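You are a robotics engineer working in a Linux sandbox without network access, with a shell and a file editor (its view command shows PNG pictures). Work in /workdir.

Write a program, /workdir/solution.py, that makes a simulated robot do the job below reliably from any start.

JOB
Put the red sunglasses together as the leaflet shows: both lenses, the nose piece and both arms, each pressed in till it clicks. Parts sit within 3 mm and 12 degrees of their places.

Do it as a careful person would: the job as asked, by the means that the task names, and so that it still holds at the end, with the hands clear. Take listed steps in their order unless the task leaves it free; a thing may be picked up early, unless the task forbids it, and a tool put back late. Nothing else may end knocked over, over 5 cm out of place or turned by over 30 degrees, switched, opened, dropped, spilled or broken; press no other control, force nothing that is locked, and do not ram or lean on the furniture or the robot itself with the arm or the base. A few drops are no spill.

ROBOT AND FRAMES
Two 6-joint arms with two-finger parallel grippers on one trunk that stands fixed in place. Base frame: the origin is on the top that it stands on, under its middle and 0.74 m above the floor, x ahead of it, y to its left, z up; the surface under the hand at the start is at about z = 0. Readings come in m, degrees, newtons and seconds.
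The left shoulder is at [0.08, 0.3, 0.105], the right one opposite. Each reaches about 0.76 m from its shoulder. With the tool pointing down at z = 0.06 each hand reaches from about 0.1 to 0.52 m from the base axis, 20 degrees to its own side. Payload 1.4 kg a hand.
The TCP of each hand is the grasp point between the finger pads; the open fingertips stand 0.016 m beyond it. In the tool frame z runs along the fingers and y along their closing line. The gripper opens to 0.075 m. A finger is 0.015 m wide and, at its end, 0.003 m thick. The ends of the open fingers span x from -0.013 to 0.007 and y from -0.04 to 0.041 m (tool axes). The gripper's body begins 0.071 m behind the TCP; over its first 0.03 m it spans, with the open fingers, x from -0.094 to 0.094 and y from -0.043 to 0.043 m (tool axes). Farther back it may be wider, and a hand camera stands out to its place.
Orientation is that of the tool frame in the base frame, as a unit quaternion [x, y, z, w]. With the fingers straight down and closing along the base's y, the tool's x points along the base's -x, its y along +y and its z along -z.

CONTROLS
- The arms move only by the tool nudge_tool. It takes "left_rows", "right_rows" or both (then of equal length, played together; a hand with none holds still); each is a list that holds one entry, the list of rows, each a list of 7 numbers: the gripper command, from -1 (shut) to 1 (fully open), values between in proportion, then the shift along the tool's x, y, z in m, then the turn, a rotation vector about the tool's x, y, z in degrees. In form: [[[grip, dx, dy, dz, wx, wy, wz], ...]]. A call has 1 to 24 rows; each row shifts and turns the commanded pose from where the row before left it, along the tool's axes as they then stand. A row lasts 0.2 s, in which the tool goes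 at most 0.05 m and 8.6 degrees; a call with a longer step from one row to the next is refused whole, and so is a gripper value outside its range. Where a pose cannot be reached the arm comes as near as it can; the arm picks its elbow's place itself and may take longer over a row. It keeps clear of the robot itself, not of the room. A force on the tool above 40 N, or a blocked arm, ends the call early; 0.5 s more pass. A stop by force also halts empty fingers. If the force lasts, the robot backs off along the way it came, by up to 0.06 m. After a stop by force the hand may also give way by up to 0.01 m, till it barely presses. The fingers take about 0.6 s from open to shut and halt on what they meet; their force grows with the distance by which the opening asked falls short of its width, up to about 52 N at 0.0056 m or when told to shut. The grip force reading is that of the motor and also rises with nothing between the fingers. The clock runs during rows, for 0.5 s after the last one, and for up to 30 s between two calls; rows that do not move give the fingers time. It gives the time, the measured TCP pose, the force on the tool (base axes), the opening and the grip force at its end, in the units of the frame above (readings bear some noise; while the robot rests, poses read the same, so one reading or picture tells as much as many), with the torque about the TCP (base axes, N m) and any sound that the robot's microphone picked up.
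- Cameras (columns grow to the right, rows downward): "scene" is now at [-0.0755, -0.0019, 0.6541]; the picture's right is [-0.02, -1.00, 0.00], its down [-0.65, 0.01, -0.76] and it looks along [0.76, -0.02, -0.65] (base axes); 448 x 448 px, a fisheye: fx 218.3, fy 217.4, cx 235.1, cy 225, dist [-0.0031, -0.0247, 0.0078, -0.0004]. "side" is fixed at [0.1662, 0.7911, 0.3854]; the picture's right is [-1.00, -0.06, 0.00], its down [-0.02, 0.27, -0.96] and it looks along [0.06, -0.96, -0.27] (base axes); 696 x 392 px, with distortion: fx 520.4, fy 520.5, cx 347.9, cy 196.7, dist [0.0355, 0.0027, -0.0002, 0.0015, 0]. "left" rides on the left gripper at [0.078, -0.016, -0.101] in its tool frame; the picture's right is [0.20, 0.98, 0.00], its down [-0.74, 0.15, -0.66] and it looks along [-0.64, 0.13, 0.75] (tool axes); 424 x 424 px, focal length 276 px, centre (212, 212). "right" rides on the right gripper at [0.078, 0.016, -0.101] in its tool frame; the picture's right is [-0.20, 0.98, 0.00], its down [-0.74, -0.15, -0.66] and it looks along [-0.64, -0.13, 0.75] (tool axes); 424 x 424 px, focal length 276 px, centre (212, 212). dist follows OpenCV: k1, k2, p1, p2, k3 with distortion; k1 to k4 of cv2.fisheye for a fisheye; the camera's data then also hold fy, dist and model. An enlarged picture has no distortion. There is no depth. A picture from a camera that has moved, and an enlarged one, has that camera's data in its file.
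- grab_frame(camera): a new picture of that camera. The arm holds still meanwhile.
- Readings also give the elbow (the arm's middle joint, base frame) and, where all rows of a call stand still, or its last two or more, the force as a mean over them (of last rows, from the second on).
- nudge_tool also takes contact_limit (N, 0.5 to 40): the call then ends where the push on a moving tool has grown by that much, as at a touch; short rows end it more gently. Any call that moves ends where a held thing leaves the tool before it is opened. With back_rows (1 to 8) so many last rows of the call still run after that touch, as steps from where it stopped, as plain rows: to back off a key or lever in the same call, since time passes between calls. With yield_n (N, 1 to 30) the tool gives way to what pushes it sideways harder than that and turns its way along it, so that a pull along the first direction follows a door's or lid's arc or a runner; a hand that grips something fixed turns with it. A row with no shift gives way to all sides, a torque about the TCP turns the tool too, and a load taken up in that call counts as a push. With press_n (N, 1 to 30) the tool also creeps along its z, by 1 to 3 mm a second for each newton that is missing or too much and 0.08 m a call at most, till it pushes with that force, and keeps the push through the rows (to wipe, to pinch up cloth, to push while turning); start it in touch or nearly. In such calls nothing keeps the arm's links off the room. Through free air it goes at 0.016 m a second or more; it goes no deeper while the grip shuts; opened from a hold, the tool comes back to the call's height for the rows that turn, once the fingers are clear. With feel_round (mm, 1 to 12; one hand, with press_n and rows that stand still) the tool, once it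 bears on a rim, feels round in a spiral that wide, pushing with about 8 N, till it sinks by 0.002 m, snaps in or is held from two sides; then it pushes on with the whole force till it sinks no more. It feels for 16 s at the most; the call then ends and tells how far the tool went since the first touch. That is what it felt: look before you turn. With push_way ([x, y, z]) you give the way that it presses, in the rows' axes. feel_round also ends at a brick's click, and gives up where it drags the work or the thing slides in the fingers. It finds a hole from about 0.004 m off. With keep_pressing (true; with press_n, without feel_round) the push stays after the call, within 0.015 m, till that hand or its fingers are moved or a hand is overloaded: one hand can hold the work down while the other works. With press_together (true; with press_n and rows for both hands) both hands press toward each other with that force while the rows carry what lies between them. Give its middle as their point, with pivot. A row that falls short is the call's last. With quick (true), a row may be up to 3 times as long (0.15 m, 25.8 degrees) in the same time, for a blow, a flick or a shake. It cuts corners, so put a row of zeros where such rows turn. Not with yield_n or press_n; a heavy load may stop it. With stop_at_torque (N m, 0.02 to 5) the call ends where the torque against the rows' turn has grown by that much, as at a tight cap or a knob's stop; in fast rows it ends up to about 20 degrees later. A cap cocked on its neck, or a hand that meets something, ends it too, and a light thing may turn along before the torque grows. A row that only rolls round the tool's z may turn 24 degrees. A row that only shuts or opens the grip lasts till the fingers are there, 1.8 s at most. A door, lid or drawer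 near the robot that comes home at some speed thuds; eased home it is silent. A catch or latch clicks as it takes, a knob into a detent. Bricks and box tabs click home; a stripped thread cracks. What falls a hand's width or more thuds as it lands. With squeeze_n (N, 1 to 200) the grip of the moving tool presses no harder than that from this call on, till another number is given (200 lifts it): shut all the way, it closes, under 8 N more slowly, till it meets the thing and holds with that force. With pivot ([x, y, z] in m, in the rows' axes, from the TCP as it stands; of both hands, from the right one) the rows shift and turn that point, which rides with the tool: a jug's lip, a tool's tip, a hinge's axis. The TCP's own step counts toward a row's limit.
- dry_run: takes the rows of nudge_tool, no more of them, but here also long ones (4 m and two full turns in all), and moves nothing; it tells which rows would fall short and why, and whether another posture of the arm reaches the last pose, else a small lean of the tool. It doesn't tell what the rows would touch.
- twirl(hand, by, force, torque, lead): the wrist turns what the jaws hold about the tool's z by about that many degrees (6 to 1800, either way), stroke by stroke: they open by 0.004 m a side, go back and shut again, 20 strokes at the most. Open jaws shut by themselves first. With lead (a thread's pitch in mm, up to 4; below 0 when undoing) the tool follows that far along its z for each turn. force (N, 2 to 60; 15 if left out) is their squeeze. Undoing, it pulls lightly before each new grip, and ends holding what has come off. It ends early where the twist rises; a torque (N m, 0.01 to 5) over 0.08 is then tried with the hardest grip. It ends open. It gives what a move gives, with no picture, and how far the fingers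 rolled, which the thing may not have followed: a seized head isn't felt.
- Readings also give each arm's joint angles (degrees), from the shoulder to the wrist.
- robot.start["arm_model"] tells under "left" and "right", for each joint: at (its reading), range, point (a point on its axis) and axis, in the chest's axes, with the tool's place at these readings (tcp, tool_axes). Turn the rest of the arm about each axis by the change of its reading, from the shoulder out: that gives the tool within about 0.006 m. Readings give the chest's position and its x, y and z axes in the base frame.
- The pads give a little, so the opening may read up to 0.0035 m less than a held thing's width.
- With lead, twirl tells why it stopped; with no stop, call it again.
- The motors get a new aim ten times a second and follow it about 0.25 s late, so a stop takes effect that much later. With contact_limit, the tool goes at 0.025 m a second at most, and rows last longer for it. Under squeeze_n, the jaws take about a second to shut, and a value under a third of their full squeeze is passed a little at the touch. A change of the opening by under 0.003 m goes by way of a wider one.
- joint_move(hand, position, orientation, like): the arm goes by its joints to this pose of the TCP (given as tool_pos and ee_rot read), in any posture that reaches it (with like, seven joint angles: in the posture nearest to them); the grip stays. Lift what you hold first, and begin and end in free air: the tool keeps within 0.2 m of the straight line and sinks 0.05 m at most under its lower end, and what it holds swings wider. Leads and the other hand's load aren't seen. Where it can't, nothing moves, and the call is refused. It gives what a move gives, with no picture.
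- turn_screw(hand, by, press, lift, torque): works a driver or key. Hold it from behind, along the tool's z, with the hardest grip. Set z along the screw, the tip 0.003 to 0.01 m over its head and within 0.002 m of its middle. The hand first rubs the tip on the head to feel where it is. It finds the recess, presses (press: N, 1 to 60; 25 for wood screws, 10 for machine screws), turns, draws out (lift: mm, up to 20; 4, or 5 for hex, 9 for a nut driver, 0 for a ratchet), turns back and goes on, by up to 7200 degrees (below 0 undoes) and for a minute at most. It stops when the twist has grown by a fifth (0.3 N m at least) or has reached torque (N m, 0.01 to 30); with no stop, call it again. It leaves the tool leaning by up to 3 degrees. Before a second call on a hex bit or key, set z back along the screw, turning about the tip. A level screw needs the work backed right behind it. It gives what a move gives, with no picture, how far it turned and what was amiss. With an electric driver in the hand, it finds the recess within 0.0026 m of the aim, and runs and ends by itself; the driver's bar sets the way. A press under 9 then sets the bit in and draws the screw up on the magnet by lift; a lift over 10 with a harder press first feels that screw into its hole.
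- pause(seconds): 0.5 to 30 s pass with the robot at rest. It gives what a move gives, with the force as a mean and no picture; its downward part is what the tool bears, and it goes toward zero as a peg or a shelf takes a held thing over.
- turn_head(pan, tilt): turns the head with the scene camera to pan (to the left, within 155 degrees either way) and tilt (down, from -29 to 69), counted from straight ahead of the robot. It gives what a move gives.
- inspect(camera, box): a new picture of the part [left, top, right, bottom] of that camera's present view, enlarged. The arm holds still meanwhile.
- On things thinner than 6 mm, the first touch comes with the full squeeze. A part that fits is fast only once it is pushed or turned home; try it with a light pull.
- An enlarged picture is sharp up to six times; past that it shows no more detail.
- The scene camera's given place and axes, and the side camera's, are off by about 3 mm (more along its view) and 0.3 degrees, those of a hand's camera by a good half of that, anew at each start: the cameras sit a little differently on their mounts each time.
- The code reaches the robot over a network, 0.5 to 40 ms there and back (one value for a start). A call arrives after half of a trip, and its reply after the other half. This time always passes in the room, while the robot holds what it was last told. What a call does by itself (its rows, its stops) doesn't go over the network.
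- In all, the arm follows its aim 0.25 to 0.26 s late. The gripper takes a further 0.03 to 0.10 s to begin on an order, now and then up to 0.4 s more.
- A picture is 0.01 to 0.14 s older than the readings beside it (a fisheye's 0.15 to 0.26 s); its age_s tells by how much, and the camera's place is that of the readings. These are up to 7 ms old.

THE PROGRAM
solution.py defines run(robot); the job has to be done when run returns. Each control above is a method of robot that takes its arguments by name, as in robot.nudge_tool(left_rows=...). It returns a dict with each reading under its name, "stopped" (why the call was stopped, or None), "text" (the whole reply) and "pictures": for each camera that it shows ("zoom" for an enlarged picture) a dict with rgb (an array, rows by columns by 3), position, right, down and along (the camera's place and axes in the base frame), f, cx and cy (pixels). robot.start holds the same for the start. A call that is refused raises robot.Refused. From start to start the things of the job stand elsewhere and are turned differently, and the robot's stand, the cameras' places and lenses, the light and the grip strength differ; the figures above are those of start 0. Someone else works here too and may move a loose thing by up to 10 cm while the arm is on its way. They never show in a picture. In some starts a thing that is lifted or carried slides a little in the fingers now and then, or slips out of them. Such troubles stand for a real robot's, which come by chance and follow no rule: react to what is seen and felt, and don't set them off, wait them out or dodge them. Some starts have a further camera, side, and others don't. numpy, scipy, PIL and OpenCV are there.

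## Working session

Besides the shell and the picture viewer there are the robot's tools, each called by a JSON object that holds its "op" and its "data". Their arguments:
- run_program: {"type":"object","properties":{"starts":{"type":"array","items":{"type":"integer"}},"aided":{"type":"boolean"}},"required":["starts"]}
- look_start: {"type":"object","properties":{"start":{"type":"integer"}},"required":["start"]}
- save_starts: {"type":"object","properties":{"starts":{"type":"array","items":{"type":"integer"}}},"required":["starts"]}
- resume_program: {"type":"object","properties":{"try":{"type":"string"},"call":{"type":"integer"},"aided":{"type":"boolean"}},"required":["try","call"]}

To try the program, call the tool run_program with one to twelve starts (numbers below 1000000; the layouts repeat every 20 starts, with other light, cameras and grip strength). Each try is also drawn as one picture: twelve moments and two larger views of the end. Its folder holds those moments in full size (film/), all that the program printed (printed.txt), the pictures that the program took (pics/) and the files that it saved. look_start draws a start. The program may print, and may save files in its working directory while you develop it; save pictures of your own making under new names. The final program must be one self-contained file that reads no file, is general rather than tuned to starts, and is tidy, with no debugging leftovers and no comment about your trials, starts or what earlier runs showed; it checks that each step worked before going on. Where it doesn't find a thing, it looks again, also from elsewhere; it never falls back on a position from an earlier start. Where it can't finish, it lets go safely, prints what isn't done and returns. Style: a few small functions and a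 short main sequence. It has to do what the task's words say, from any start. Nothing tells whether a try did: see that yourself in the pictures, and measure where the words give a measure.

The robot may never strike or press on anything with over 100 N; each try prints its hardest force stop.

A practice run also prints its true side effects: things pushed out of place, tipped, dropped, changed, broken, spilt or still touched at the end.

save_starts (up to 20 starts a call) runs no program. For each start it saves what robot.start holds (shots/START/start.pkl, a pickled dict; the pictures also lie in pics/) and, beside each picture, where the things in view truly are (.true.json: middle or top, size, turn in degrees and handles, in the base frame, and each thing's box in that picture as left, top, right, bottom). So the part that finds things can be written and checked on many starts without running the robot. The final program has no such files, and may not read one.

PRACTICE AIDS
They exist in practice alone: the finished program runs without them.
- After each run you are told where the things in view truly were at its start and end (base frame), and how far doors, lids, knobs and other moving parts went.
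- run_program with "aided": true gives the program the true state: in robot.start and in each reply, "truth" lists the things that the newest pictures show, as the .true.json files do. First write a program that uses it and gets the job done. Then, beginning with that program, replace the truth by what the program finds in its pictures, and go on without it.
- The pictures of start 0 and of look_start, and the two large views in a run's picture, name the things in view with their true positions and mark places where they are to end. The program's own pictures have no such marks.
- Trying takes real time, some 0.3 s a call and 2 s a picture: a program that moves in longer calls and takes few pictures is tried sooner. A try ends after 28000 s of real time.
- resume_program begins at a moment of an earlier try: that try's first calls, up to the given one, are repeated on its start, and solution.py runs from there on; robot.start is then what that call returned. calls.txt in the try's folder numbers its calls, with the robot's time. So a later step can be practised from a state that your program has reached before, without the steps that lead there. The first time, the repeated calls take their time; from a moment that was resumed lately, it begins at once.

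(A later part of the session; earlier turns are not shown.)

```bash
cd /workdir && cat src/a_head.py src/b_shapes.py src/c_sight.py
```

```text
"""Assemble the sunglasses: both lenses, the nose piece, then both arms.

Poses are 4 x 4 matrices in the base frame, in metres. Parts are located by fitting their outlines to
pictures; a hand's reading is corrected by what its own camera shows.
"""
import itertools

import cv2
import numpy as np
from numpy.linalg import inv, norm
from scipy.ndimage import map_coordinates
from scipy.sparse.csgraph import dijkstra
from scipy.spatial import ConvexHull
from scipy.spatial.transform import Rotation

MM = 0.001
BOARD_TOP = 8 * MM


class Trouble(Exception):
    """A step did not come out as intended."""


# ---------------------------------------------------------------- poses

def pose(position=(0, 0, 0), rotation=np.eye(3)):
    m = np.eye(4)
    m[:3, :3], m[:3, 3] = rotation, position
    return m


def shift(x=0.0, y=0.0, z=0.0):
    """A translation, given in millimetres."""
    return pose(np.array([x, y, z]) * MM)


def turn(axes, *degrees):
    return pose(rotation=Rotation.from_euler(axes, degrees if degrees[1:] else degrees[0], degrees=True).as_matrix())


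def twist(step):
    return pose(step[:3], Rotation.from_rotvec(step[3:]).as_matrix())


def offset(a, b):
    """The shift and rotation vector that lead from pose a to pose b, in the axes of a."""
    m = inv(a) @ b
    return np.r_[m[:3, 3], Rotation.from_matrix(m[:3, :3]).as_rotvec()]


def apart(a, b):
    """Distance in millimetres and angle in degrees between two poses."""
    step = offset(a, b)
    return norm(step[:3]) / MM, np.degrees(norm(step[3:]))


def between(a, b, mm, degrees):
    """Evenly spaced poses from a (left out) to b."""
    distance, angle = apart(a, b)
    count = int(max(distance / mm, angle / degrees)) + 1
    step = offset(a, b)
    return [a @ twist(step * (i + 1) / count) for i in range(count)]


def place(m, points):
    return points @ m[:3, :3].T + m[:3, 3]


def heading(m):
    return np.degrees(np.arctan2(m[1, 0], m[0, 0]))


DOWN = turn('y', 180)


# ---------------------------------------------------------------- shapes (given in millimetres)

def oval(a, b, power=2, count=24):
    angle = np.arange(count) * 2 * np.pi / count
    c, s = np.cos(angle), np.sin(angle)
    return np.c_[a * c, b * s] / (abs(c) ** power + abs(s) ** power)[:, None] ** (1 / power)


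def oblong(x0, x1, y0, y1, radius=0.4):
    angle = np.radians([0, 45, 90])
    corner = np.c_[abs(x1 - x0) / 2 + radius * (np.cos(angle) - 1), abs(y1 - y0) / 2 + radius * (np.sin(angle) - 1)]
    return np.r_[corner, (corner * [-1, 1])[::-1], -corner, (corner * [1, -1])[::-1]] + [(x0 + x1) / 2, (y0 + y1) / 2]


def solid(sections, at=np.eye(4), hollow=False):
    """A closed surface through the (outline, height) sections, as a grid of points."""
    grid = np.array([np.c_[outline, np.full(len(outline), z)] for outline, z in sections]) * MM
    if hollow:
        return place(at, np.r_[grid, grid[:1]])
    caps = np.broadcast_to(grid.mean(1, keepdims=True), grid.shape)
    return place(at, np.r_[caps[:1], grid, caps[-1:]])


def corners(shape):
    return np.concatenate([grid.reshape(-1, 3) for grid in shape])


def frame_shape():
    """Lying on its front, the brow toward +x."""
    rim = [(0.85, 0), (0, 0.85), (0, 5), (0.85, 5.85), (2.6, 5.85), (3.7, 4), (3.7, 1.5), (6.7, 1.5), (6.7, 0)]
    socket = [(oblong(-7.5 + d, 7.5 - d, -5.15 + d, 5.15 - d, 1.9), z) for d, z in ((0, 0), (0, 14.5), (0.5, 15))]
    shape = [solid([(oblong(2.65, 13.15, -9, 9), z) for z in (0, 5.85)]),
             solid([(oval(r, r, count=12), z) for r, z in ((2.1, 5), (2.1, 11.5), (1.4, 12.5))], shift(8))]
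    for side in (-1, 1):
        shape.append(solid([(oval(24 - d, 30 - d, 3, 48), z) for d, z in rim], shift(y=34.4 * side), hollow=True))
        shape.append(solid(socket, shift(7.9, 68.3 * side)))
    return shape


def nose_shape():
    """Standing on its hole, the wings toward -x."""
    head = solid([(oval(r, r), z) for r, z in ((6, 0), (6.5, 0.5), (6.5, 13.5), (6, 14))])
    wing = [(oblong(-20.7 + d, -d, -1.85 + d, 1.85 - d), z) for d, z in ((0.3, 0), (0, 0.4), (0, 13), (0.3, 13.4))]
    return [head] + [solid(wing, shift(-1, 4.65 * side) @ turn('z', -6.7 * side)) for side in (-1, 1)]


def finger_shape(width, whole=False):
    """Both fingers in the tool frame, at this opening in millimetres."""
    sections = [(-32.4, 6.5, 0.8, 7.85, -14), (-20.1, 6.2, 0, 5.45, 0), (-8, 7, 0, 2.2, 14.8), (-7, 5.8, 0, 1.9, 16)]
    sections = [(-90, 8, 1, 24, -60), (-65, 8, 1, 22, -45)] * whole + sections
    half = width / 2 + 0.6
    return [solid([(oblong(x0, x1, side * (half + y0), side * (half + y1)), z) for x0, x1, y0, y1, z in sections])
            for side in (-1, 1)]


def lens_shape():
    return [solid([(oval(19.5, 25.5, 3, 48), z) for z in (3.2, 3.6)])]


def temple_shape(whole=False):
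    """An arm standing on its tenon, the tip bent toward -x; without its black end unless whole."""
    sections = [(0, 4, 2, 0), (0, 4, 2, 10), (0, 7, 3, 10.1), (0, 5.5, 2.5, 44), (0, 4.25, 2.3, 85)]
    sections += [(-3.5, 4, 2.3, 107), (-17.7, 3.5, 2.3, 136)] * whole
    return [solid([(oblong(x - a, x + a, -b, b), z) for x, a, b, z in sections])]


# ---------------------------------------------------------------- fitting shapes to pictures

def redness(rgb):
    return np.clip((rgb[..., 0] - rgb[..., 1]) / (rgb[..., 0] + rgb[..., 1] + 10), -0.1, 0.4) / 0.35


def greyness(rgb):
    return np.minimum((rgb[..., 2] + 3) / (rgb[..., :2].max(2) + 3), 1.1) / 0.2


def brownness(rgb):
    return -np.minimum(abs((rgb[..., 0] - rgb[..., 1]) / (rgb[..., 0] + rgb[..., 1] + 10) - 0.06), 0.2) / 0.13


def darkness(rgb):
    return -rgb[..., 1] / 60


def camera_pose(picture):
    axes = Rotation.from_matrix(np.c_[picture['right'], picture['down'], picture['along']])
    return pose(picture['position'], axes.as_matrix())


class View:
    """A picture and the pose that it was taken from."""

    def __init__(self, picture, camera=None):
        self.picture = picture
        self.rgb = cv2.GaussianBlur(picture['rgb'].astype(np.float32), (0, 0), 0.8)
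        self.camera = camera_pose(picture) if camera is None else camera
        self.f, self.centre = picture['f'], np.array([picture['cx'], picture['cy']]) - 0.5
        self.size = np.array(self.rgb.shape[1::-1])
        self.hidden = np.zeros(self.rgb.shape[:2], bool)

    def pixels(self, points):
        local = (points - self.camera[:3, 3]) @ self.camera[:3, :3]
        flat = local[..., :2] / np.maximum(local[..., 2:], MM)
        if self.picture.get('model') == 'fisheye':
            radius = norm(flat, axis=-1, keepdims=True) + 1e-9
            angle = np.arctan(radius)
            flat = flat / radius * angle * np.polyval([*self.picture['dist'][::-1], 1], angle ** 2)
        return flat * self.f + self.centre

    def on_level(self, pixels, z):
        """The points at height z that an undistorted picture shows at these pixels."""
        rays = np.insert((pixels - self.centre) / self.f, 2, 1, axis=-1) @ self.camera[:3, :3].T
        return self.camera[:3, 3] + rays * (z - self.camera[2, 3]) / rays[..., 2:]

    def scale(self, m):
        """Pixels per millimetre at this pose."""
        return self.f * MM / ((m[:3, 3] - self.camera[:3, 3]) @ self.camera[:3, 2])

    def draw(self, shape, m):
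        """The shape's mask, and the pairs of model points where its surface turns out of sight."""
        mask, folds = np.zeros(self.hidden.shape, np.uint8), []
        for grid in shape:
            here = self.pixels(place(m, grid))
            beside = np.roll(here, -1, 1)
            a, b = beside[1:] - here[:-1], here[1:] - beside[:-1]
            front = a[..., 0] * b[..., 1] < a[..., 1] * b[..., 0]
            quads = np.stack([here[:-1], beside[:-1], beside[1:], here[1:]], 2)[front]
            for quad in np.round(np.clip(quads, -1e4, 1e4) * 16).astype(np.int32):
                cv2.fillConvexPoly(mask, quad, 1, shift=4)
            for axis, ends in enumerate((np.roll(grid, -1, 1)[:-1], grid[1:])):
                fold = front != np.roll(front, 1, axis)
                folds.append(np.stack([grid[:-1][fold], ends[fold]], 1))
        return mask, np.concatenate(folds)

    def hide(self, shape, m, margin=0.7):
        """Ignore what this shape covers, with a margin in millimetres."""
        size = 2 * int(margin * self.scale(m) + 1.5) + 1
        self.hidden |= cv2.dilate(self.draw(shape, m)[0], np.ones((size, size))) > 0

    def outline(self, shape, m, spacing=2.5):
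        """Model points on the visible outline, and its outward normals in the picture."""
        mask, folds = self.draw(shape, m)
        along = np.diff(self.pixels(place(m, folds)), axis=1)[:, 0]
        length = np.minimum(norm(along, axis=1), 2000)
        total = np.cumsum(length)
        marks = np.arange(spacing / 2, total[-1], spacing)
        k = np.searchsorted(total, marks)
        points = folds[k, 1] + (folds[k, 0] - folds[k, 1]) * ((total[k] - marks) / length[k])[:, None]
        normals = along[k, ::-1] * [1, -1] / norm(along[k], axis=1, keepdims=True)
        at = self.pixels(place(m, points))
        ahead, behind = (sample(mask, at + d * normals, 0) for d in (1.8, -1.8))
        normals[ahead > 0] *= -1
        keep = (ahead != behind) & (at > 3).all(1) & (at < self.size - 4).all(1) & ~sample(self.hidden, at, 0)
        return points[keep], normals[keep]


def sample(image, pixels, order=1):
    return map_coordinates(image, [pixels[..., 1], pixels[..., 0]], order=order, mode='nearest')


def find_edges(view, colour, at, normals, reach):
    """How far along each normal the colour ends, in pixels, and whether it clearly does."""
    steps = np.arange(-reach - 2, reach + 2.01, 0.5)
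    profile = sample(colour, at[:, None] + steps[:, None] * normals[:, None])
    fall, steps = profile[:, :-6] - profile[:, 6:], steps[3:-3]
    peaks = (fall[:, 1:-1] >= fall[:, :-2]) & (fall[:, 1:-1] > fall[:, 2:])
    k = np.argmax(peaks * np.minimum(fall[:, 1:-1], 0.8) * np.exp(-(steps[1:-1] / reach) ** 2), 1)
    rows = np.arange(len(at))
    a, b, c = (fall[rows, k + i] for i in range(3))
    distance = steps[k + 1] + np.clip(0.25 * (a - c) / np.minimum(a - 2 * b + c, -1e-6), -0.5, 0.5)
    return distance, peaks[rows, k] & (b > 0.2) & ~sample(view.hidden, at + distance[:, None] * normals, 0)


def fit(shape, tint, guess, views, doubt, reaches=(3, 2, 1.2, 0.7, 0.4, 0.4), start=None):
    """Refine a pose by the outline. doubt: how far the guess may be off along and about its axes (mm, degrees).

    Returns the pose and the share of the outline that the pictures bear out."""
    m, colours = guess if start is None else start, [tint(view.rgb) for view in views]
    stiffness = 1 / (np.array(doubt) * ([MM] * 3 + [np.pi / 180] * 3)) ** 2
    for reach in reaches:
        matches = []
        for view, colour in zip(views, colours):
            points, normals = view.outline(shape, m)
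            at, pixels = view.pixels(place(m, points)), max(2.5, reach * view.scale(m))
            distance, found = find_edges(view, colour, at, normals, pixels)
            matches.append((view, points, normals, at + distance[:, None] * normals, found, pixels))
        for _ in range(3):
            lhs, rhs, agree = np.diag(stiffness), -stiffness * offset(guess, m), []
            for view, points, normals, edges, found, pixels in matches:
                gaps = [((view.pixels(place(m @ twist(step), points)) - edges) * normals).sum(1)
                        for step in np.eye(7, 6, -1) * 1e-5]
                slope = (np.array(gaps[1:]) - gaps[0]) / 1e-5
                weight = found / (1 + (gaps[0] / (pixels / 4)) ** 2) / pixels ** 2
                lhs, rhs = lhs + slope * weight @ slope.T, rhs - slope * weight @ gaps[0]
                agree.append(found & (abs(gaps[0]) < 0.5 * pixels))
            m = m @ twist(np.linalg.solve(lhs, rhs))
    agree = np.concatenate(agree)
    return m, agree.sum() / max(len(agree), 40)


def slide(shape, tint, guess, view, reach):
    """Move a pose across the view, by up to reach millimetres, to where its outline best meets the colour's edges."""
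    scale = view.scale(guess)
    points, normals = view.outline(shape, guess, 4)
    colour = cv2.GaussianBlur(tint(view.rgb), (0, 0), max(1.0, 0.6 * scale))
    slopes = np.stack(np.gradient(colour)[::-1], -1) * ~view.hidden[..., None] * max(1.0, 0.6 * scale)
    span = int(reach * scale) + 1
    slopes = np.pad(slopes / np.hypot(norm(slopes, axis=-1, keepdims=True), 0.2), ((span,), (span,), (0,)))
    votes = np.zeros((2 * span + 1, 2 * span + 1))
    for (u, v), normal in zip(np.round(view.pixels(place(guess, points))).astype(int), normals):
        votes -= slopes[v:v + 2 * span + 1, u:u + 2 * span + 1] @ normal
    step = (np.array(np.unravel_index(votes.argmax(), votes.shape))[::-1] - span) / scale * MM
    return pose(view.camera[:3, :2] @ step) @ guess
```

```bash
cd /workdir && cat src/d_kin.py src/e_hand.py src/f_route.py
```

```text
# ---------------------------------------------------------------- the robot's build

WRIST = shift(43.3, 0, 166.7)
UPPER_ARM, FOREARM, ELBOW_BEND, WRIST_LINK = 264.0, 252.2, 13.76, 73.8
LOWEST, HIGHEST = np.array([-140, -80, 8, -85, -80, -115]), np.array([140, 112, 165, 86, 80, 115])


def links(side, q):
    """Poses of the shoulder, the elbow, the wrist and the tool at these joint angles."""
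    shoulder = shift(60, 300 * side, 105) @ turn('z', q[0]) @ shift(20)
    elbow = shoulder @ turn('y', q[1]) @ shift(z=UPPER_ARM)
    wrist = elbow @ turn('y', q[2] - ELBOW_BEND) @ shift(z=FOREARM) @ turn('y', q[3] + ELBOW_BEND) @ shift(z=WRIST_LINK)
    return shoulder, elbow, wrist, wrist @ turn('XZ', -q[4], -q[5]) @ WRIST


def joints(side, tool):
    """The joint angles that put the tool at this pose."""
    x, y, z = (tool @ inv(WRIST))[:3, 3] / MM - [60, 300 * side, 105]
    swing = np.degrees(np.arctan2(y, x))
    pitch, lean, roll = Rotation.from_matrix((turn('z', -swing) @ tool @ DOWN)[:3, :3]).as_euler('YXZ', degrees=True)
    out = np.hypot(x, y) - 20 + WRIST_LINK * np.sin(np.radians(pitch))
    up = z + WRIST_LINK * np.cos(np.radians(pitch))
    bend = np.arccos(np.clip((out ** 2 + up ** 2 - UPPER_ARM ** 2 - FOREARM ** 2) / (2 * UPPER_ARM * FOREARM), -1, 1))
    lift = np.degrees(np.arctan2(out, up) - np.arctan2(FOREARM * np.sin(bend), UPPER_ARM + FOREARM * np.cos(bend)))
    bend = np.degrees(bend) + ELBOW_BEND * (bend > 0)
    return np.array([swing, lift, bend, 180 + pitch - lift - bend, lean, roll])


def hull(points):
    """A convex body: its corner points and its bounding planes."""
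    body = ConvexHull(points)
    return points[body.vertices], np.unique(np.round(body.equations, 4), axis=0)


def brick(x0, x1, y0, y1, z0, z1):
    return np.array(list(itertools.product((x0, x1), (y0, y1), (z0, z1)))) * MM


def hand_bodies(side, width):
    """Convex bodies round the fingers, the rail, the motor and the camera, in the tool frame."""
    bodies, half = [], width / 2
    for s in (-1, 1):
        levels = [brick(x0, 8, s * half, s * (half + thick), z, z)
                  for x0, thick, z in ((-8, 3, 16), (-33, 9, -14), (-66, 23, -45), (-92, 25, -52), (-92, 25, -75))]
        bodies += [np.concatenate(levels[i:i + 2]) for i in range(4)]
    motor = corners([solid([(oval(31, 31, count=12), z) for z in (-190, -80)], shift(-43))])
    camera = brick(68, 102, -17 * side - 17, -17 * side + 17, -126, -88)
    stalk = brick(-20, 80, -17 * side - 7, 7 * side, -125, -106)
    return [hull(points) for points in (*bodies, brick(-94, 10, -44, 44, -105, -58), motor, camera, stalk)]


def rod(a, b, radius, step=8):
    """Balls (x, y, z, radius) along a line; radius and step in millimetres."""
    count = int(norm(np.subtract(b, a)) / MM / step) + 2
    return np.c_[np.linspace(a, b, count), np.full(count, radius * MM)]


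def balls_on(points, m, radius=1.0):
    return np.c_[place(m, points), np.full(len(points), radius * MM)]


class Room:
    """What a hand must keep clear of: balls round the things, and the surface underneath."""

    def __init__(self, side, width, balls, floor, load=None):
        self.side, self.balls, self.floor = side, balls, floor
        bodies = hand_bodies(side, width) + ([] if load is None else [hull(load)])
        self.points = np.concatenate([points for points, _ in bodies])
        self.planes = np.concatenate([planes for _, planes in bodies])
        self.firsts = np.cumsum([0] + [len(planes) for _, planes in bodies[:-1]])

    def gap(self, tool):
        """The distance from the hand to the nearest thing, in millimetres."""
        near = self.balls[norm(self.balls[:, :3] - tool[:3, 3], axis=1) < 0.25]
        depths = place(inv(tool), near[:, :3]) @ self.planes[:, :3].T + self.planes[:, 3]
        gaps = np.maximum.reduceat(depths, self.firsts, axis=1) - near[:, 3:]
        return gaps.min(initial=0.1) / MM

    def height(self, tool):
        points = place(tool, self.points)
        return (points[:, 2] - self.floor(points)).min() / MM

    def free(self, tool):
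        return min(self.gap(tool), self.height(tool))


class Hand:
    """One arm. Its true pose is the reading corrected by joint offsets, which its camera keeps up to date."""

    def __init__(self, robot, name):
        self.robot, self.name, self.side = robot, name, 1 if name == 'left' else -1
        self.reply, self.grip, self.offsets, self.heard = robot.start, 1.0, np.zeros(6), ''
        self.picture = robot.start['pictures'][name]
        self.mount = inv(self.reading) @ camera_pose(self.picture)

    @property
    def reading(self):
        rotation = Rotation.from_quat(self.reply[self.name + '_ee_rot']).as_matrix()
        return pose(self.reply[self.name + '_tool_pos'], rotation)

    @property
    def pose(self):
        return links(self.side, joints(self.side, self.reading) + self.offsets)[3]

    @property
    def width(self):
        return self.reply[self.name + '_width'] / MM

    def is_at(self, tool):
        self.offsets = joints(self.side, tool) - joints(self.side, self.reading)

    def reaches(self, tool, spare=0.0):
        q = joints(self.side, tool) - self.offsets
        if (q < LOWEST + spare).any() or (q > HIGHEST - spare).any():
            return False
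        shoulder, elbow, _, _ = links(self.side, q)
        own_arm = np.r_[rod(shoulder[:3, 3], elbow[:3, 3], 0, 20), rod(shoulder[:3, 3] * [0.75, 1, 0], shoulder[:3, 3], 0, 20)]
        ends = place(tool, np.array([[85, -17 * self.side, -107], [0, 0, 0], [-70, 0, -70], [-10, 0, -70]]) * MM)
        return (norm(own_arm[:, None, :3] - ends, axis=2) > np.array([62, 60, 85, 85]) * MM).all()

    def rows(self, path):
        """The rows that lead from the present reading through these true poses."""
        aims = [self.reading] + [links(self.side, joints(self.side, tool) - self.offsets)[3] for tool in path]
        steps = [offset(a, b) for a, b in zip(aims, aims[1:])]
        return [[self.grip, *step[:3].tolist(), *np.degrees(step[3:]).tolist()] for step in steps]

    def play(self, rows, **options):
        for i in range(0, len(rows), 24):
            self.reply = self.robot.nudge_tool(**{self.name + '_rows': [rows[i:i + 24]]}, **options)
            self.heard += ' '.join(line for line in self.reply['text'].splitlines() if line.startswith('heard'))
            if self.reply['stopped']:
                return False
        return True

    def move(self, goal, mm=20, **options):
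        """Go straight to a pose, by this many millimetres a row."""
        return self.play(self.rows(between(self.pose, goal, mm, 7)), **options)

    def settle(self, goal, mm=20, within=0.6):
        for _ in range(4):
            if not self.move(goal, mm):
                raise Trouble(f'the {self.name} hand was stopped')
            distance, angle = apart(self.pose, goal)
            if distance < within and angle < 1:
                return
        if distance > 4:
            raise Trouble(f'the {self.name} hand fell short')

    def jaws(self, width, **options):
        """Open or shut to a width in millimetres."""
        self.grip = float(np.clip(width / 37.5 - 1, -1, 1))
        self.play([[self.grip, 0, 0, 0, 0, 0, 0]] * 3, **options)

    def look(self, points=None, margin=5):
        """A view from this hand's camera, enlarged round the points, with the fingers masked out."""
        view = View(self.picture, self.pose @ self.mount)
        if points is None:
            picture = self.robot.grab_frame(camera=self.name)['pictures'][self.name]
        else:
            picture = enlarge(self.robot, self.name, view, points, margin)
        view = View(picture, view.camera)
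        view.hide(finger_shape(self.width, whole=True), self.pose)
        return view

    def find_mount(self):
        """The camera sits a little off its nominal place: measure that by the open fingertips."""
        fingers = finger_shape(self.width)
        view = self.look(place(self.pose, corners(fingers)))
        view.hidden[:] = False
        seen, _ = fit(fingers, darkness, self.pose, [view], (5, 5, 5, 0.01, 0.01, 0.01), (4, 3, 2, 1, 0.7, 0.7))
        self.mount = inv(seen) @ view.camera


def enlarge(robot, name, view, points, margin):
    """An enlarged picture of what lies round the points in a camera's whole view; margin in millimetres."""
    at = view.pixels(points)
    low, high = np.clip([at.min(0), at.max(0)], 0, view.size)
    distance = norm(points.mean(0) - view.camera[:3, 3])
    half = np.clip((high - low).max() / 2 + margin * MM / distance * view.f, view.size.max() / 12, view.size.min() / 2)
    middle = np.clip((low + high) / 2, half, view.size - half)
    box = [int(round(value)) for value in (*(middle - half), *(middle + half))]
    return robot.inspect(camera=name, box=box)['pictures']['zoom']


def plan_route(hand, goal, room, margin=14):
    """Poses to pass through on straight lines that stay in reach and clear of everything."""
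    start = hand.pose
    ends = [(end, room.gap(end), room.height(end)) for end in (start, goal)]

    def allowed(tool):
        away = [0.3 * apart(end, tool)[0] - 1.5 for end, _, _ in ends]
        gap = min(margin, *(end[1] + more for end, more in zip(ends, away)))
        height = min(margin, *(end[2] + more for end, more in zip(ends, away)))
        return room.gap(tool) > gap and room.height(tool) > height and (hand.reaches(tool) or away[0] < 3)

    def is_open(a, b):
        return all(allowed(tool) for tool in between(a, b, 9, 4)[::-1])

    if is_open(start, goal):
        return [goal]
    nodes, known, chance = [start, goal], {}, np.random.default_rng(0)
    first, last = joints(hand.side, start), joints(hand.side, goal)
    nodes += [tool for tool in (shift(z=up) @ end for end in (start, goal) for up in (30, 60)) if allowed(tool)]
    for spread in (0.7, 1.0, 1.5, 2.0):
        for _ in range(120):
            q = first + (last - first) * chance.uniform(-0.1, 1.1) + spread * chance.normal(0, [12, 14, 14, 16, 4, 25])
            tool = links(hand.side, q)[3]
            if tool[2, 3] < 0.28 and tool[0, 3] < 0.47 and hand.reaches(tool, 2) and allowed(tool):
                nodes.append(tool)
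        marks = np.array([place(tool, np.eye(4, 3) * 0.1).ravel() for tool in nodes])
        cost = norm(marks[:, None] - marks, axis=2) + 0.05
        for _ in range(150):
            for edge in (edge for edge, fine in known.items() if not fine):
                cost[edge] = 0
            before = dijkstra(cost, indices=0, return_predecessors=True)[1]
            path = [1]
            while before[path[0]] >= 0:
                path.insert(0, before[path[0]])
            if path[0] != 0:
                break
            for edge in zip(path, path[1:]):
                if edge not in known:
                    known[edge] = is_open(nodes[edge[0]], nodes[edge[1]])
                if not known[edge]:
                    break
            else:
                return [nodes[i] for i in path[1:]]
    raise Trouble(f'no clear way for the {hand.name} hand')


def travel(hand, goal, room):
    for tool in plan_route(hand, goal, room):
        hand.settle(tool, 25, within=4)
```

```bash
cd /workdir && cat dbg.py exp.py solution.py; cat tools/fitshape.py tools/mont.py
```

```text
from core import *
import pickle, vis
np.set_printoptions(precision=2,suppress=True,linewidth=200)
def fmt(m):
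    return f"{np.round(m[:3,3]*1000,1)} {np.round(Rotation.from_matrix(m[:3,:3]).as_euler('xyz',degrees=True),1)}"
def off(a,b):
    o=offset(a,b); return f"{np.round(o[:3]*1000,2)} {np.round(np.degrees(o[3:]),1)}"
def overlay(view,items,scale=1.5):
    im=cv2.resize(view.picture['rgb'],None,fx=scale,fy=scale,interpolation=cv2.INTER_CUBIC)
    for (shape,m),col in zip(items,[(255,255,0),(0,255,255),(255,0,255),(255,255,255)]*3):
        try: P,_=view.outline(shape,m,2)
        except IndexError: continue
        for u in (view.pixels(place(m,P))+.5)*scale-.5: im[int(round(u[1])),int(round(u[0]))]=col
    return im
def keep(name,view,items,scale=1.5):
    cv2.imwrite(name+'.png',overlay(view,items,scale)[...,::-1])
def say(h,tag=''):
    r=h.reply; extra=[l for l in r['text'].split('\n') if not l.startswith(('t:','left_','right_','chest','head','left joints','right joints'))]
    print(tag,r['t'],fmt(h.pose),'F',r[h.name+'_ft_force'],'w',round(h.width,1),r[h.name+'_gripper_force'],extra)
def truth(reply,name):
    return [pose(np.array([*t['centre'][:2],t['foot_top_z'][0]]))@turn('z',t['yaw']+90) for t in reply['truth'] if t['name']==name]
from dbg import *
FRAME=frame_shape(); LENS=lens_shape(); NOSE=nose_shape()
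def obstacles(F,skip=()):
    B=[]
    for s in (-1,1):
        A=F@shift(80,140*s)
        if ('arm',s) not in skip: B+= [rod(*place(A,np.array([[0,0,30],[0,0,100]])*MM),6),rod(*place(A,np.array([[0,0,100],[-18,0,138]])*MM),5)]
        B+=[balls_on(np.array(list(itertools.product(np.linspace(-19,19,6),np.linspace(-13,13,5),(10,20,29))))*MM,A)]
        if ('lens',s) not in skip: B+=[balls_on(corners(LENS),F@shift(-30,150*s,14))]
    if 'frame' not in skip: B+=[balls_on(corners(FRAME)[::3],F)]
    return np.concatenate(B)
floor=lambda p: BOARD_TOP
def sync(h,F,name=None,wide=False,hide=None):
    v=h.look(place(F,corners(FRAME)),25 if wide else 5)
    if hide: v.hide(*hide)
    if wide: m,q=fit(FRAME,redness,F,[v],[30,30,30,6,6,6],(6,4,3,2,1.2,.7,.4,.4),slide(FRAME,redness,F,v,35))
    else: m,q=fit(FRAME,redness,F,[v],[5,5,5,2,2,2])
    print('sync',off(F,m),round(q,2)); h.is_at(F@inv(m)@h.pose); v.camera=h.pose@h.mount
    if name: keep(name,v,[(FRAME,F)])
    return v
def see(h,shape,tint,X,doubt,name=None,reach=8):
    v=h.look(place(X,corners(shape)),reach+3)
    m,q=fit(shape,tint,X,[v],doubt,start=slide(shape,tint,X,v,reach)); print('see',off(X,m),round(q,2),fmt(m))
    if name: keep(name,v,[(shape,m)])
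    return m
import sys; sys.path.insert(0,'/workdir')
from exp import *
ARM=temple_shape()
def run(robot):
    F=truth(robot.start,'sunglasses frame')[0]; s=-1
    h=Hand(robot,'right'); h.find_mount(); o=Hand(robot,'left'); o.find_mount()
    travel(o,F@shift(-30,200,90)@turn('x',-20)@turn('z',-90)@DOWN,Room(1,75,obstacles(F),floor)); sync(o,F,'o',True)
    travel(h,F@shift(0,0,70)@DOWN,Room(s,75,obstacles(F),floor)); say(h)
    sync(h,F,'a',True); print(h.offsets,o.offsets)
    N=shift(329,-11,8)@turn('z',55)@shift(7.6); G=shift(z=20)@DOWN
    travel(h,shift(z=25)@N@G,Room(s,75,obstacles(F),floor)); h.jaws(32)
    N=see(h,NOSE,greyness,N,[8,8,8,1,1,10],'b')
    h.settle(shift(z=12)@N@G); N=see(h,NOSE,greyness,N,[8,8,8,1,1,10],'c',3)
    h.settle(N@G,5); 
    h.jaws(0,squeeze_n=30); say(h,'shut'); held=inv(h.pose)@N;  print('in hand',fmt(held))
    h.settle(shift(z=20)@h.pose,8); say(h,'lift')
    held=inv(h.pose)@see(h,NOSE,greyness,h.pose@held,[2,2,2,2,3,5],'e',2); print('in hand',fmt(held))
    goal=F@shift(8,0,5.85)
    travel(h,shift(z=22)@goal@inv(held),Room(s,16,obstacles(F),floor))
    for k,up in enumerate((9,8,8)):
        sync(h,F,f's{k}',False,(NOSE,h.pose@held))
        if k<2:
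            sync(o,F,f't{k}',False,(finger_shape(h.width,True),h.pose))
            X=h.pose@held; v=h.look(place(X,corners(NOSE))); w=o.look(place(X,corners(NOSE)),12); w.hide(finger_shape(h.width,True),h.pose)
            m,q=fit(NOSE,greyness,X,[v],[3,3,3,3,3,3]); print('one',off(X,m),q)
            m,q=fit(NOSE,greyness,X,[v,w],[3,3,3,3,3,3]); print('two',off(X,m),q); held=inv(h.pose)@m; keep(f'v{k}',v,[(NOSE,m)]); keep(f'w{k}',w,[(NOSE,m),(FRAME,F)])
        print('err',off(goal,h.pose@held))
        h.settle(shift(z=up)@goal@inv(held),8,0.3)
    h.move(shift(z=3)@goal@inv(held),1); say(h,'down');  print('err',off(goal,h.pose@held))
    for n in (5,10):
        h.play([[h.grip,0,0,0,0,0,0]]*6,press_n=n); say(h,f'press {n}'); print('err',off(goal,h.pose@held))
    h.jaws(26); h.settle(shift(z=25)@h.pose,5); h.jaws(75)
    sync(h,F,'i'); m=see(h,NOSE,greyness,goal,[2,2,3,4,4,4],'j',3)
    A=F@shift(79.5,-140,4); G=shift(z=84)@DOWN
    travel(h,shift(z=25)@A@G,Room(s,75,obstacles(F),floor))
    A=see(h,ARM,redness,A,[6,6,3,2,2,2],'k')
    h.settle(A@G,8); h.jaws(25); A=see(h,ARM,redness,A,[6,6,3,2,2,2],'l',3); h.settle(A@G,8)
    h.jaws(0,squeeze_n=40); say(h,'shut'); held=inv(h.pose)@A
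    h.move(shift(z=36)@h.pose,4); say(h,'lift')
    h.settle(F@shift(45,-80,36)@inv(held),8)
    sync(h,F,'m',True); sync(o,F)
    X=h.pose@held; log=[F,X,h.pose]
    for a,P in ((h,[0,0,60]),(h,[0,0,8]),(o,[0,0,60]),(o,[0,0,8])):
        v=a.look(place(X,np.array([P])*MM),10 if P[2]<20 else 70); log.append((v.picture,v.camera)); keep(f'n{len(log)}',v,[(ARM,X)])
    pickle.dump(log,open('log.pkl','wb'))
import sys; sys.path.insert(0,'/workdir')
from vis import *
from scipy.optimize import least_squares
np.set_printoptions(precision=2,suppress=True,linewidth=200)
def fitshape(make,p,keys,G,SC,Ms,extra=lambda q:[],reaches=(10,8,6,4,3,3,3),thr=.25,prior=(0,0,0,0,0,0),keep=None):
    M0=list(Ms)
    for reach in reaches:
        S=[make(p,i) for i in range(len(G))]; D=[]
        for i,(g,scs) in enumerate(zip(G,SC)):
            for c,sc in zip(g,scs):
                E,t,X,n,_=edges(S[i],Ms[i],c); u=pix(c,act(Ms[i],X)); d,ok=search(sc,u,n,reach,thr)
                if keep: ok&=keep(X)
                D.append((i,c,E[ok],t[ok],n[ok],(u+d[:,None]*n)[ok]))
        def res(x):
            q=dict(p); q.update({k:p[k]+v for k,v in zip(keys,x)}); y=x[len(keys):].reshape(-1,6)*1e-3; r=[]
            for i,c,E,t,n,v in D:
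                P=np.concatenate([V.reshape(-1,3) for V in make(q,i)]); M=Ms[i]@twist(y[i]); dM=inv(M0[i])@M
                r+=[((pix(c,act(M,P[E[:,0]]*(1-t[:,None])+P[E[:,1]]*t[:,None]))-v)*n).sum(1)]
                r+=[np.tile(np.r_[dM[:3,3]*1000,Rot.from_matrix(dM[:3,:3]).as_rotvec(degrees=True)]*prior/5,25)]
            return np.concatenate(r+[x[:len(keys)]*0.5,np.tile(extra(q),400)])
        o=least_squares(res,np.zeros(len(keys)+6*len(G)),loss='cauchy',f_scale=reach/4,max_nfev=8)
        p.update({k:p[k]+v for k,v in zip(keys,o.x)}); Ms=[M@twist(y) for M,y in zip(Ms,o.x[len(keys):].reshape(-1,6)*1e-3)]
    print(np.percentile(np.abs(o.fun),[50,80]),{k:round(float(v),2) for k,v in p.items()})
    return p,Ms
def centre(S,M,c,sc,thr,grow=61):
    m=edges(S,M,c)[4]; a=np.argwhere(m).mean(0)[::-1]; red=(sc>thr)&(cv2.dilate(m,np.ones((grow,grow)))>0)
    b=np.argwhere(red).mean(0)[::-1]; d=(b-a)/c['f']
    return T(R=Rot.from_rotvec([-d[1],d[0],0]))@M
import sys
from PIL import Image, ImageDraw
def mont(files, out, cols=2, scale=1.0, label=True):
    ims=[Image.open(f).convert('RGB') for f in files]
    ims=[i.resize((int(i.width*scale),int(i.height*scale)),Image.LANCZOS) for i in ims]
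    w=max(i.width for i in ims); h=max(i.height for i in ims)
    rows=(len(ims)+cols-1)//cols
    M=Image.new('RGB',(w*min(cols,len(ims)),h*rows))
    for k,i in enumerate(ims):
        if label:
            ImageDraw.Draw(i).text((3,3),'/'.join(files[k].split('/')[-3:]).replace('/pics',''),fill=(255,255,0))
        M.paste(i,((k%cols)*w,(k//cols)*h))
    M.save(out)
if __name__=='__main__':
    mont(sys.argv[4:],sys.argv[1],int(sys.argv[2]),float(sys.argv[3]))
```

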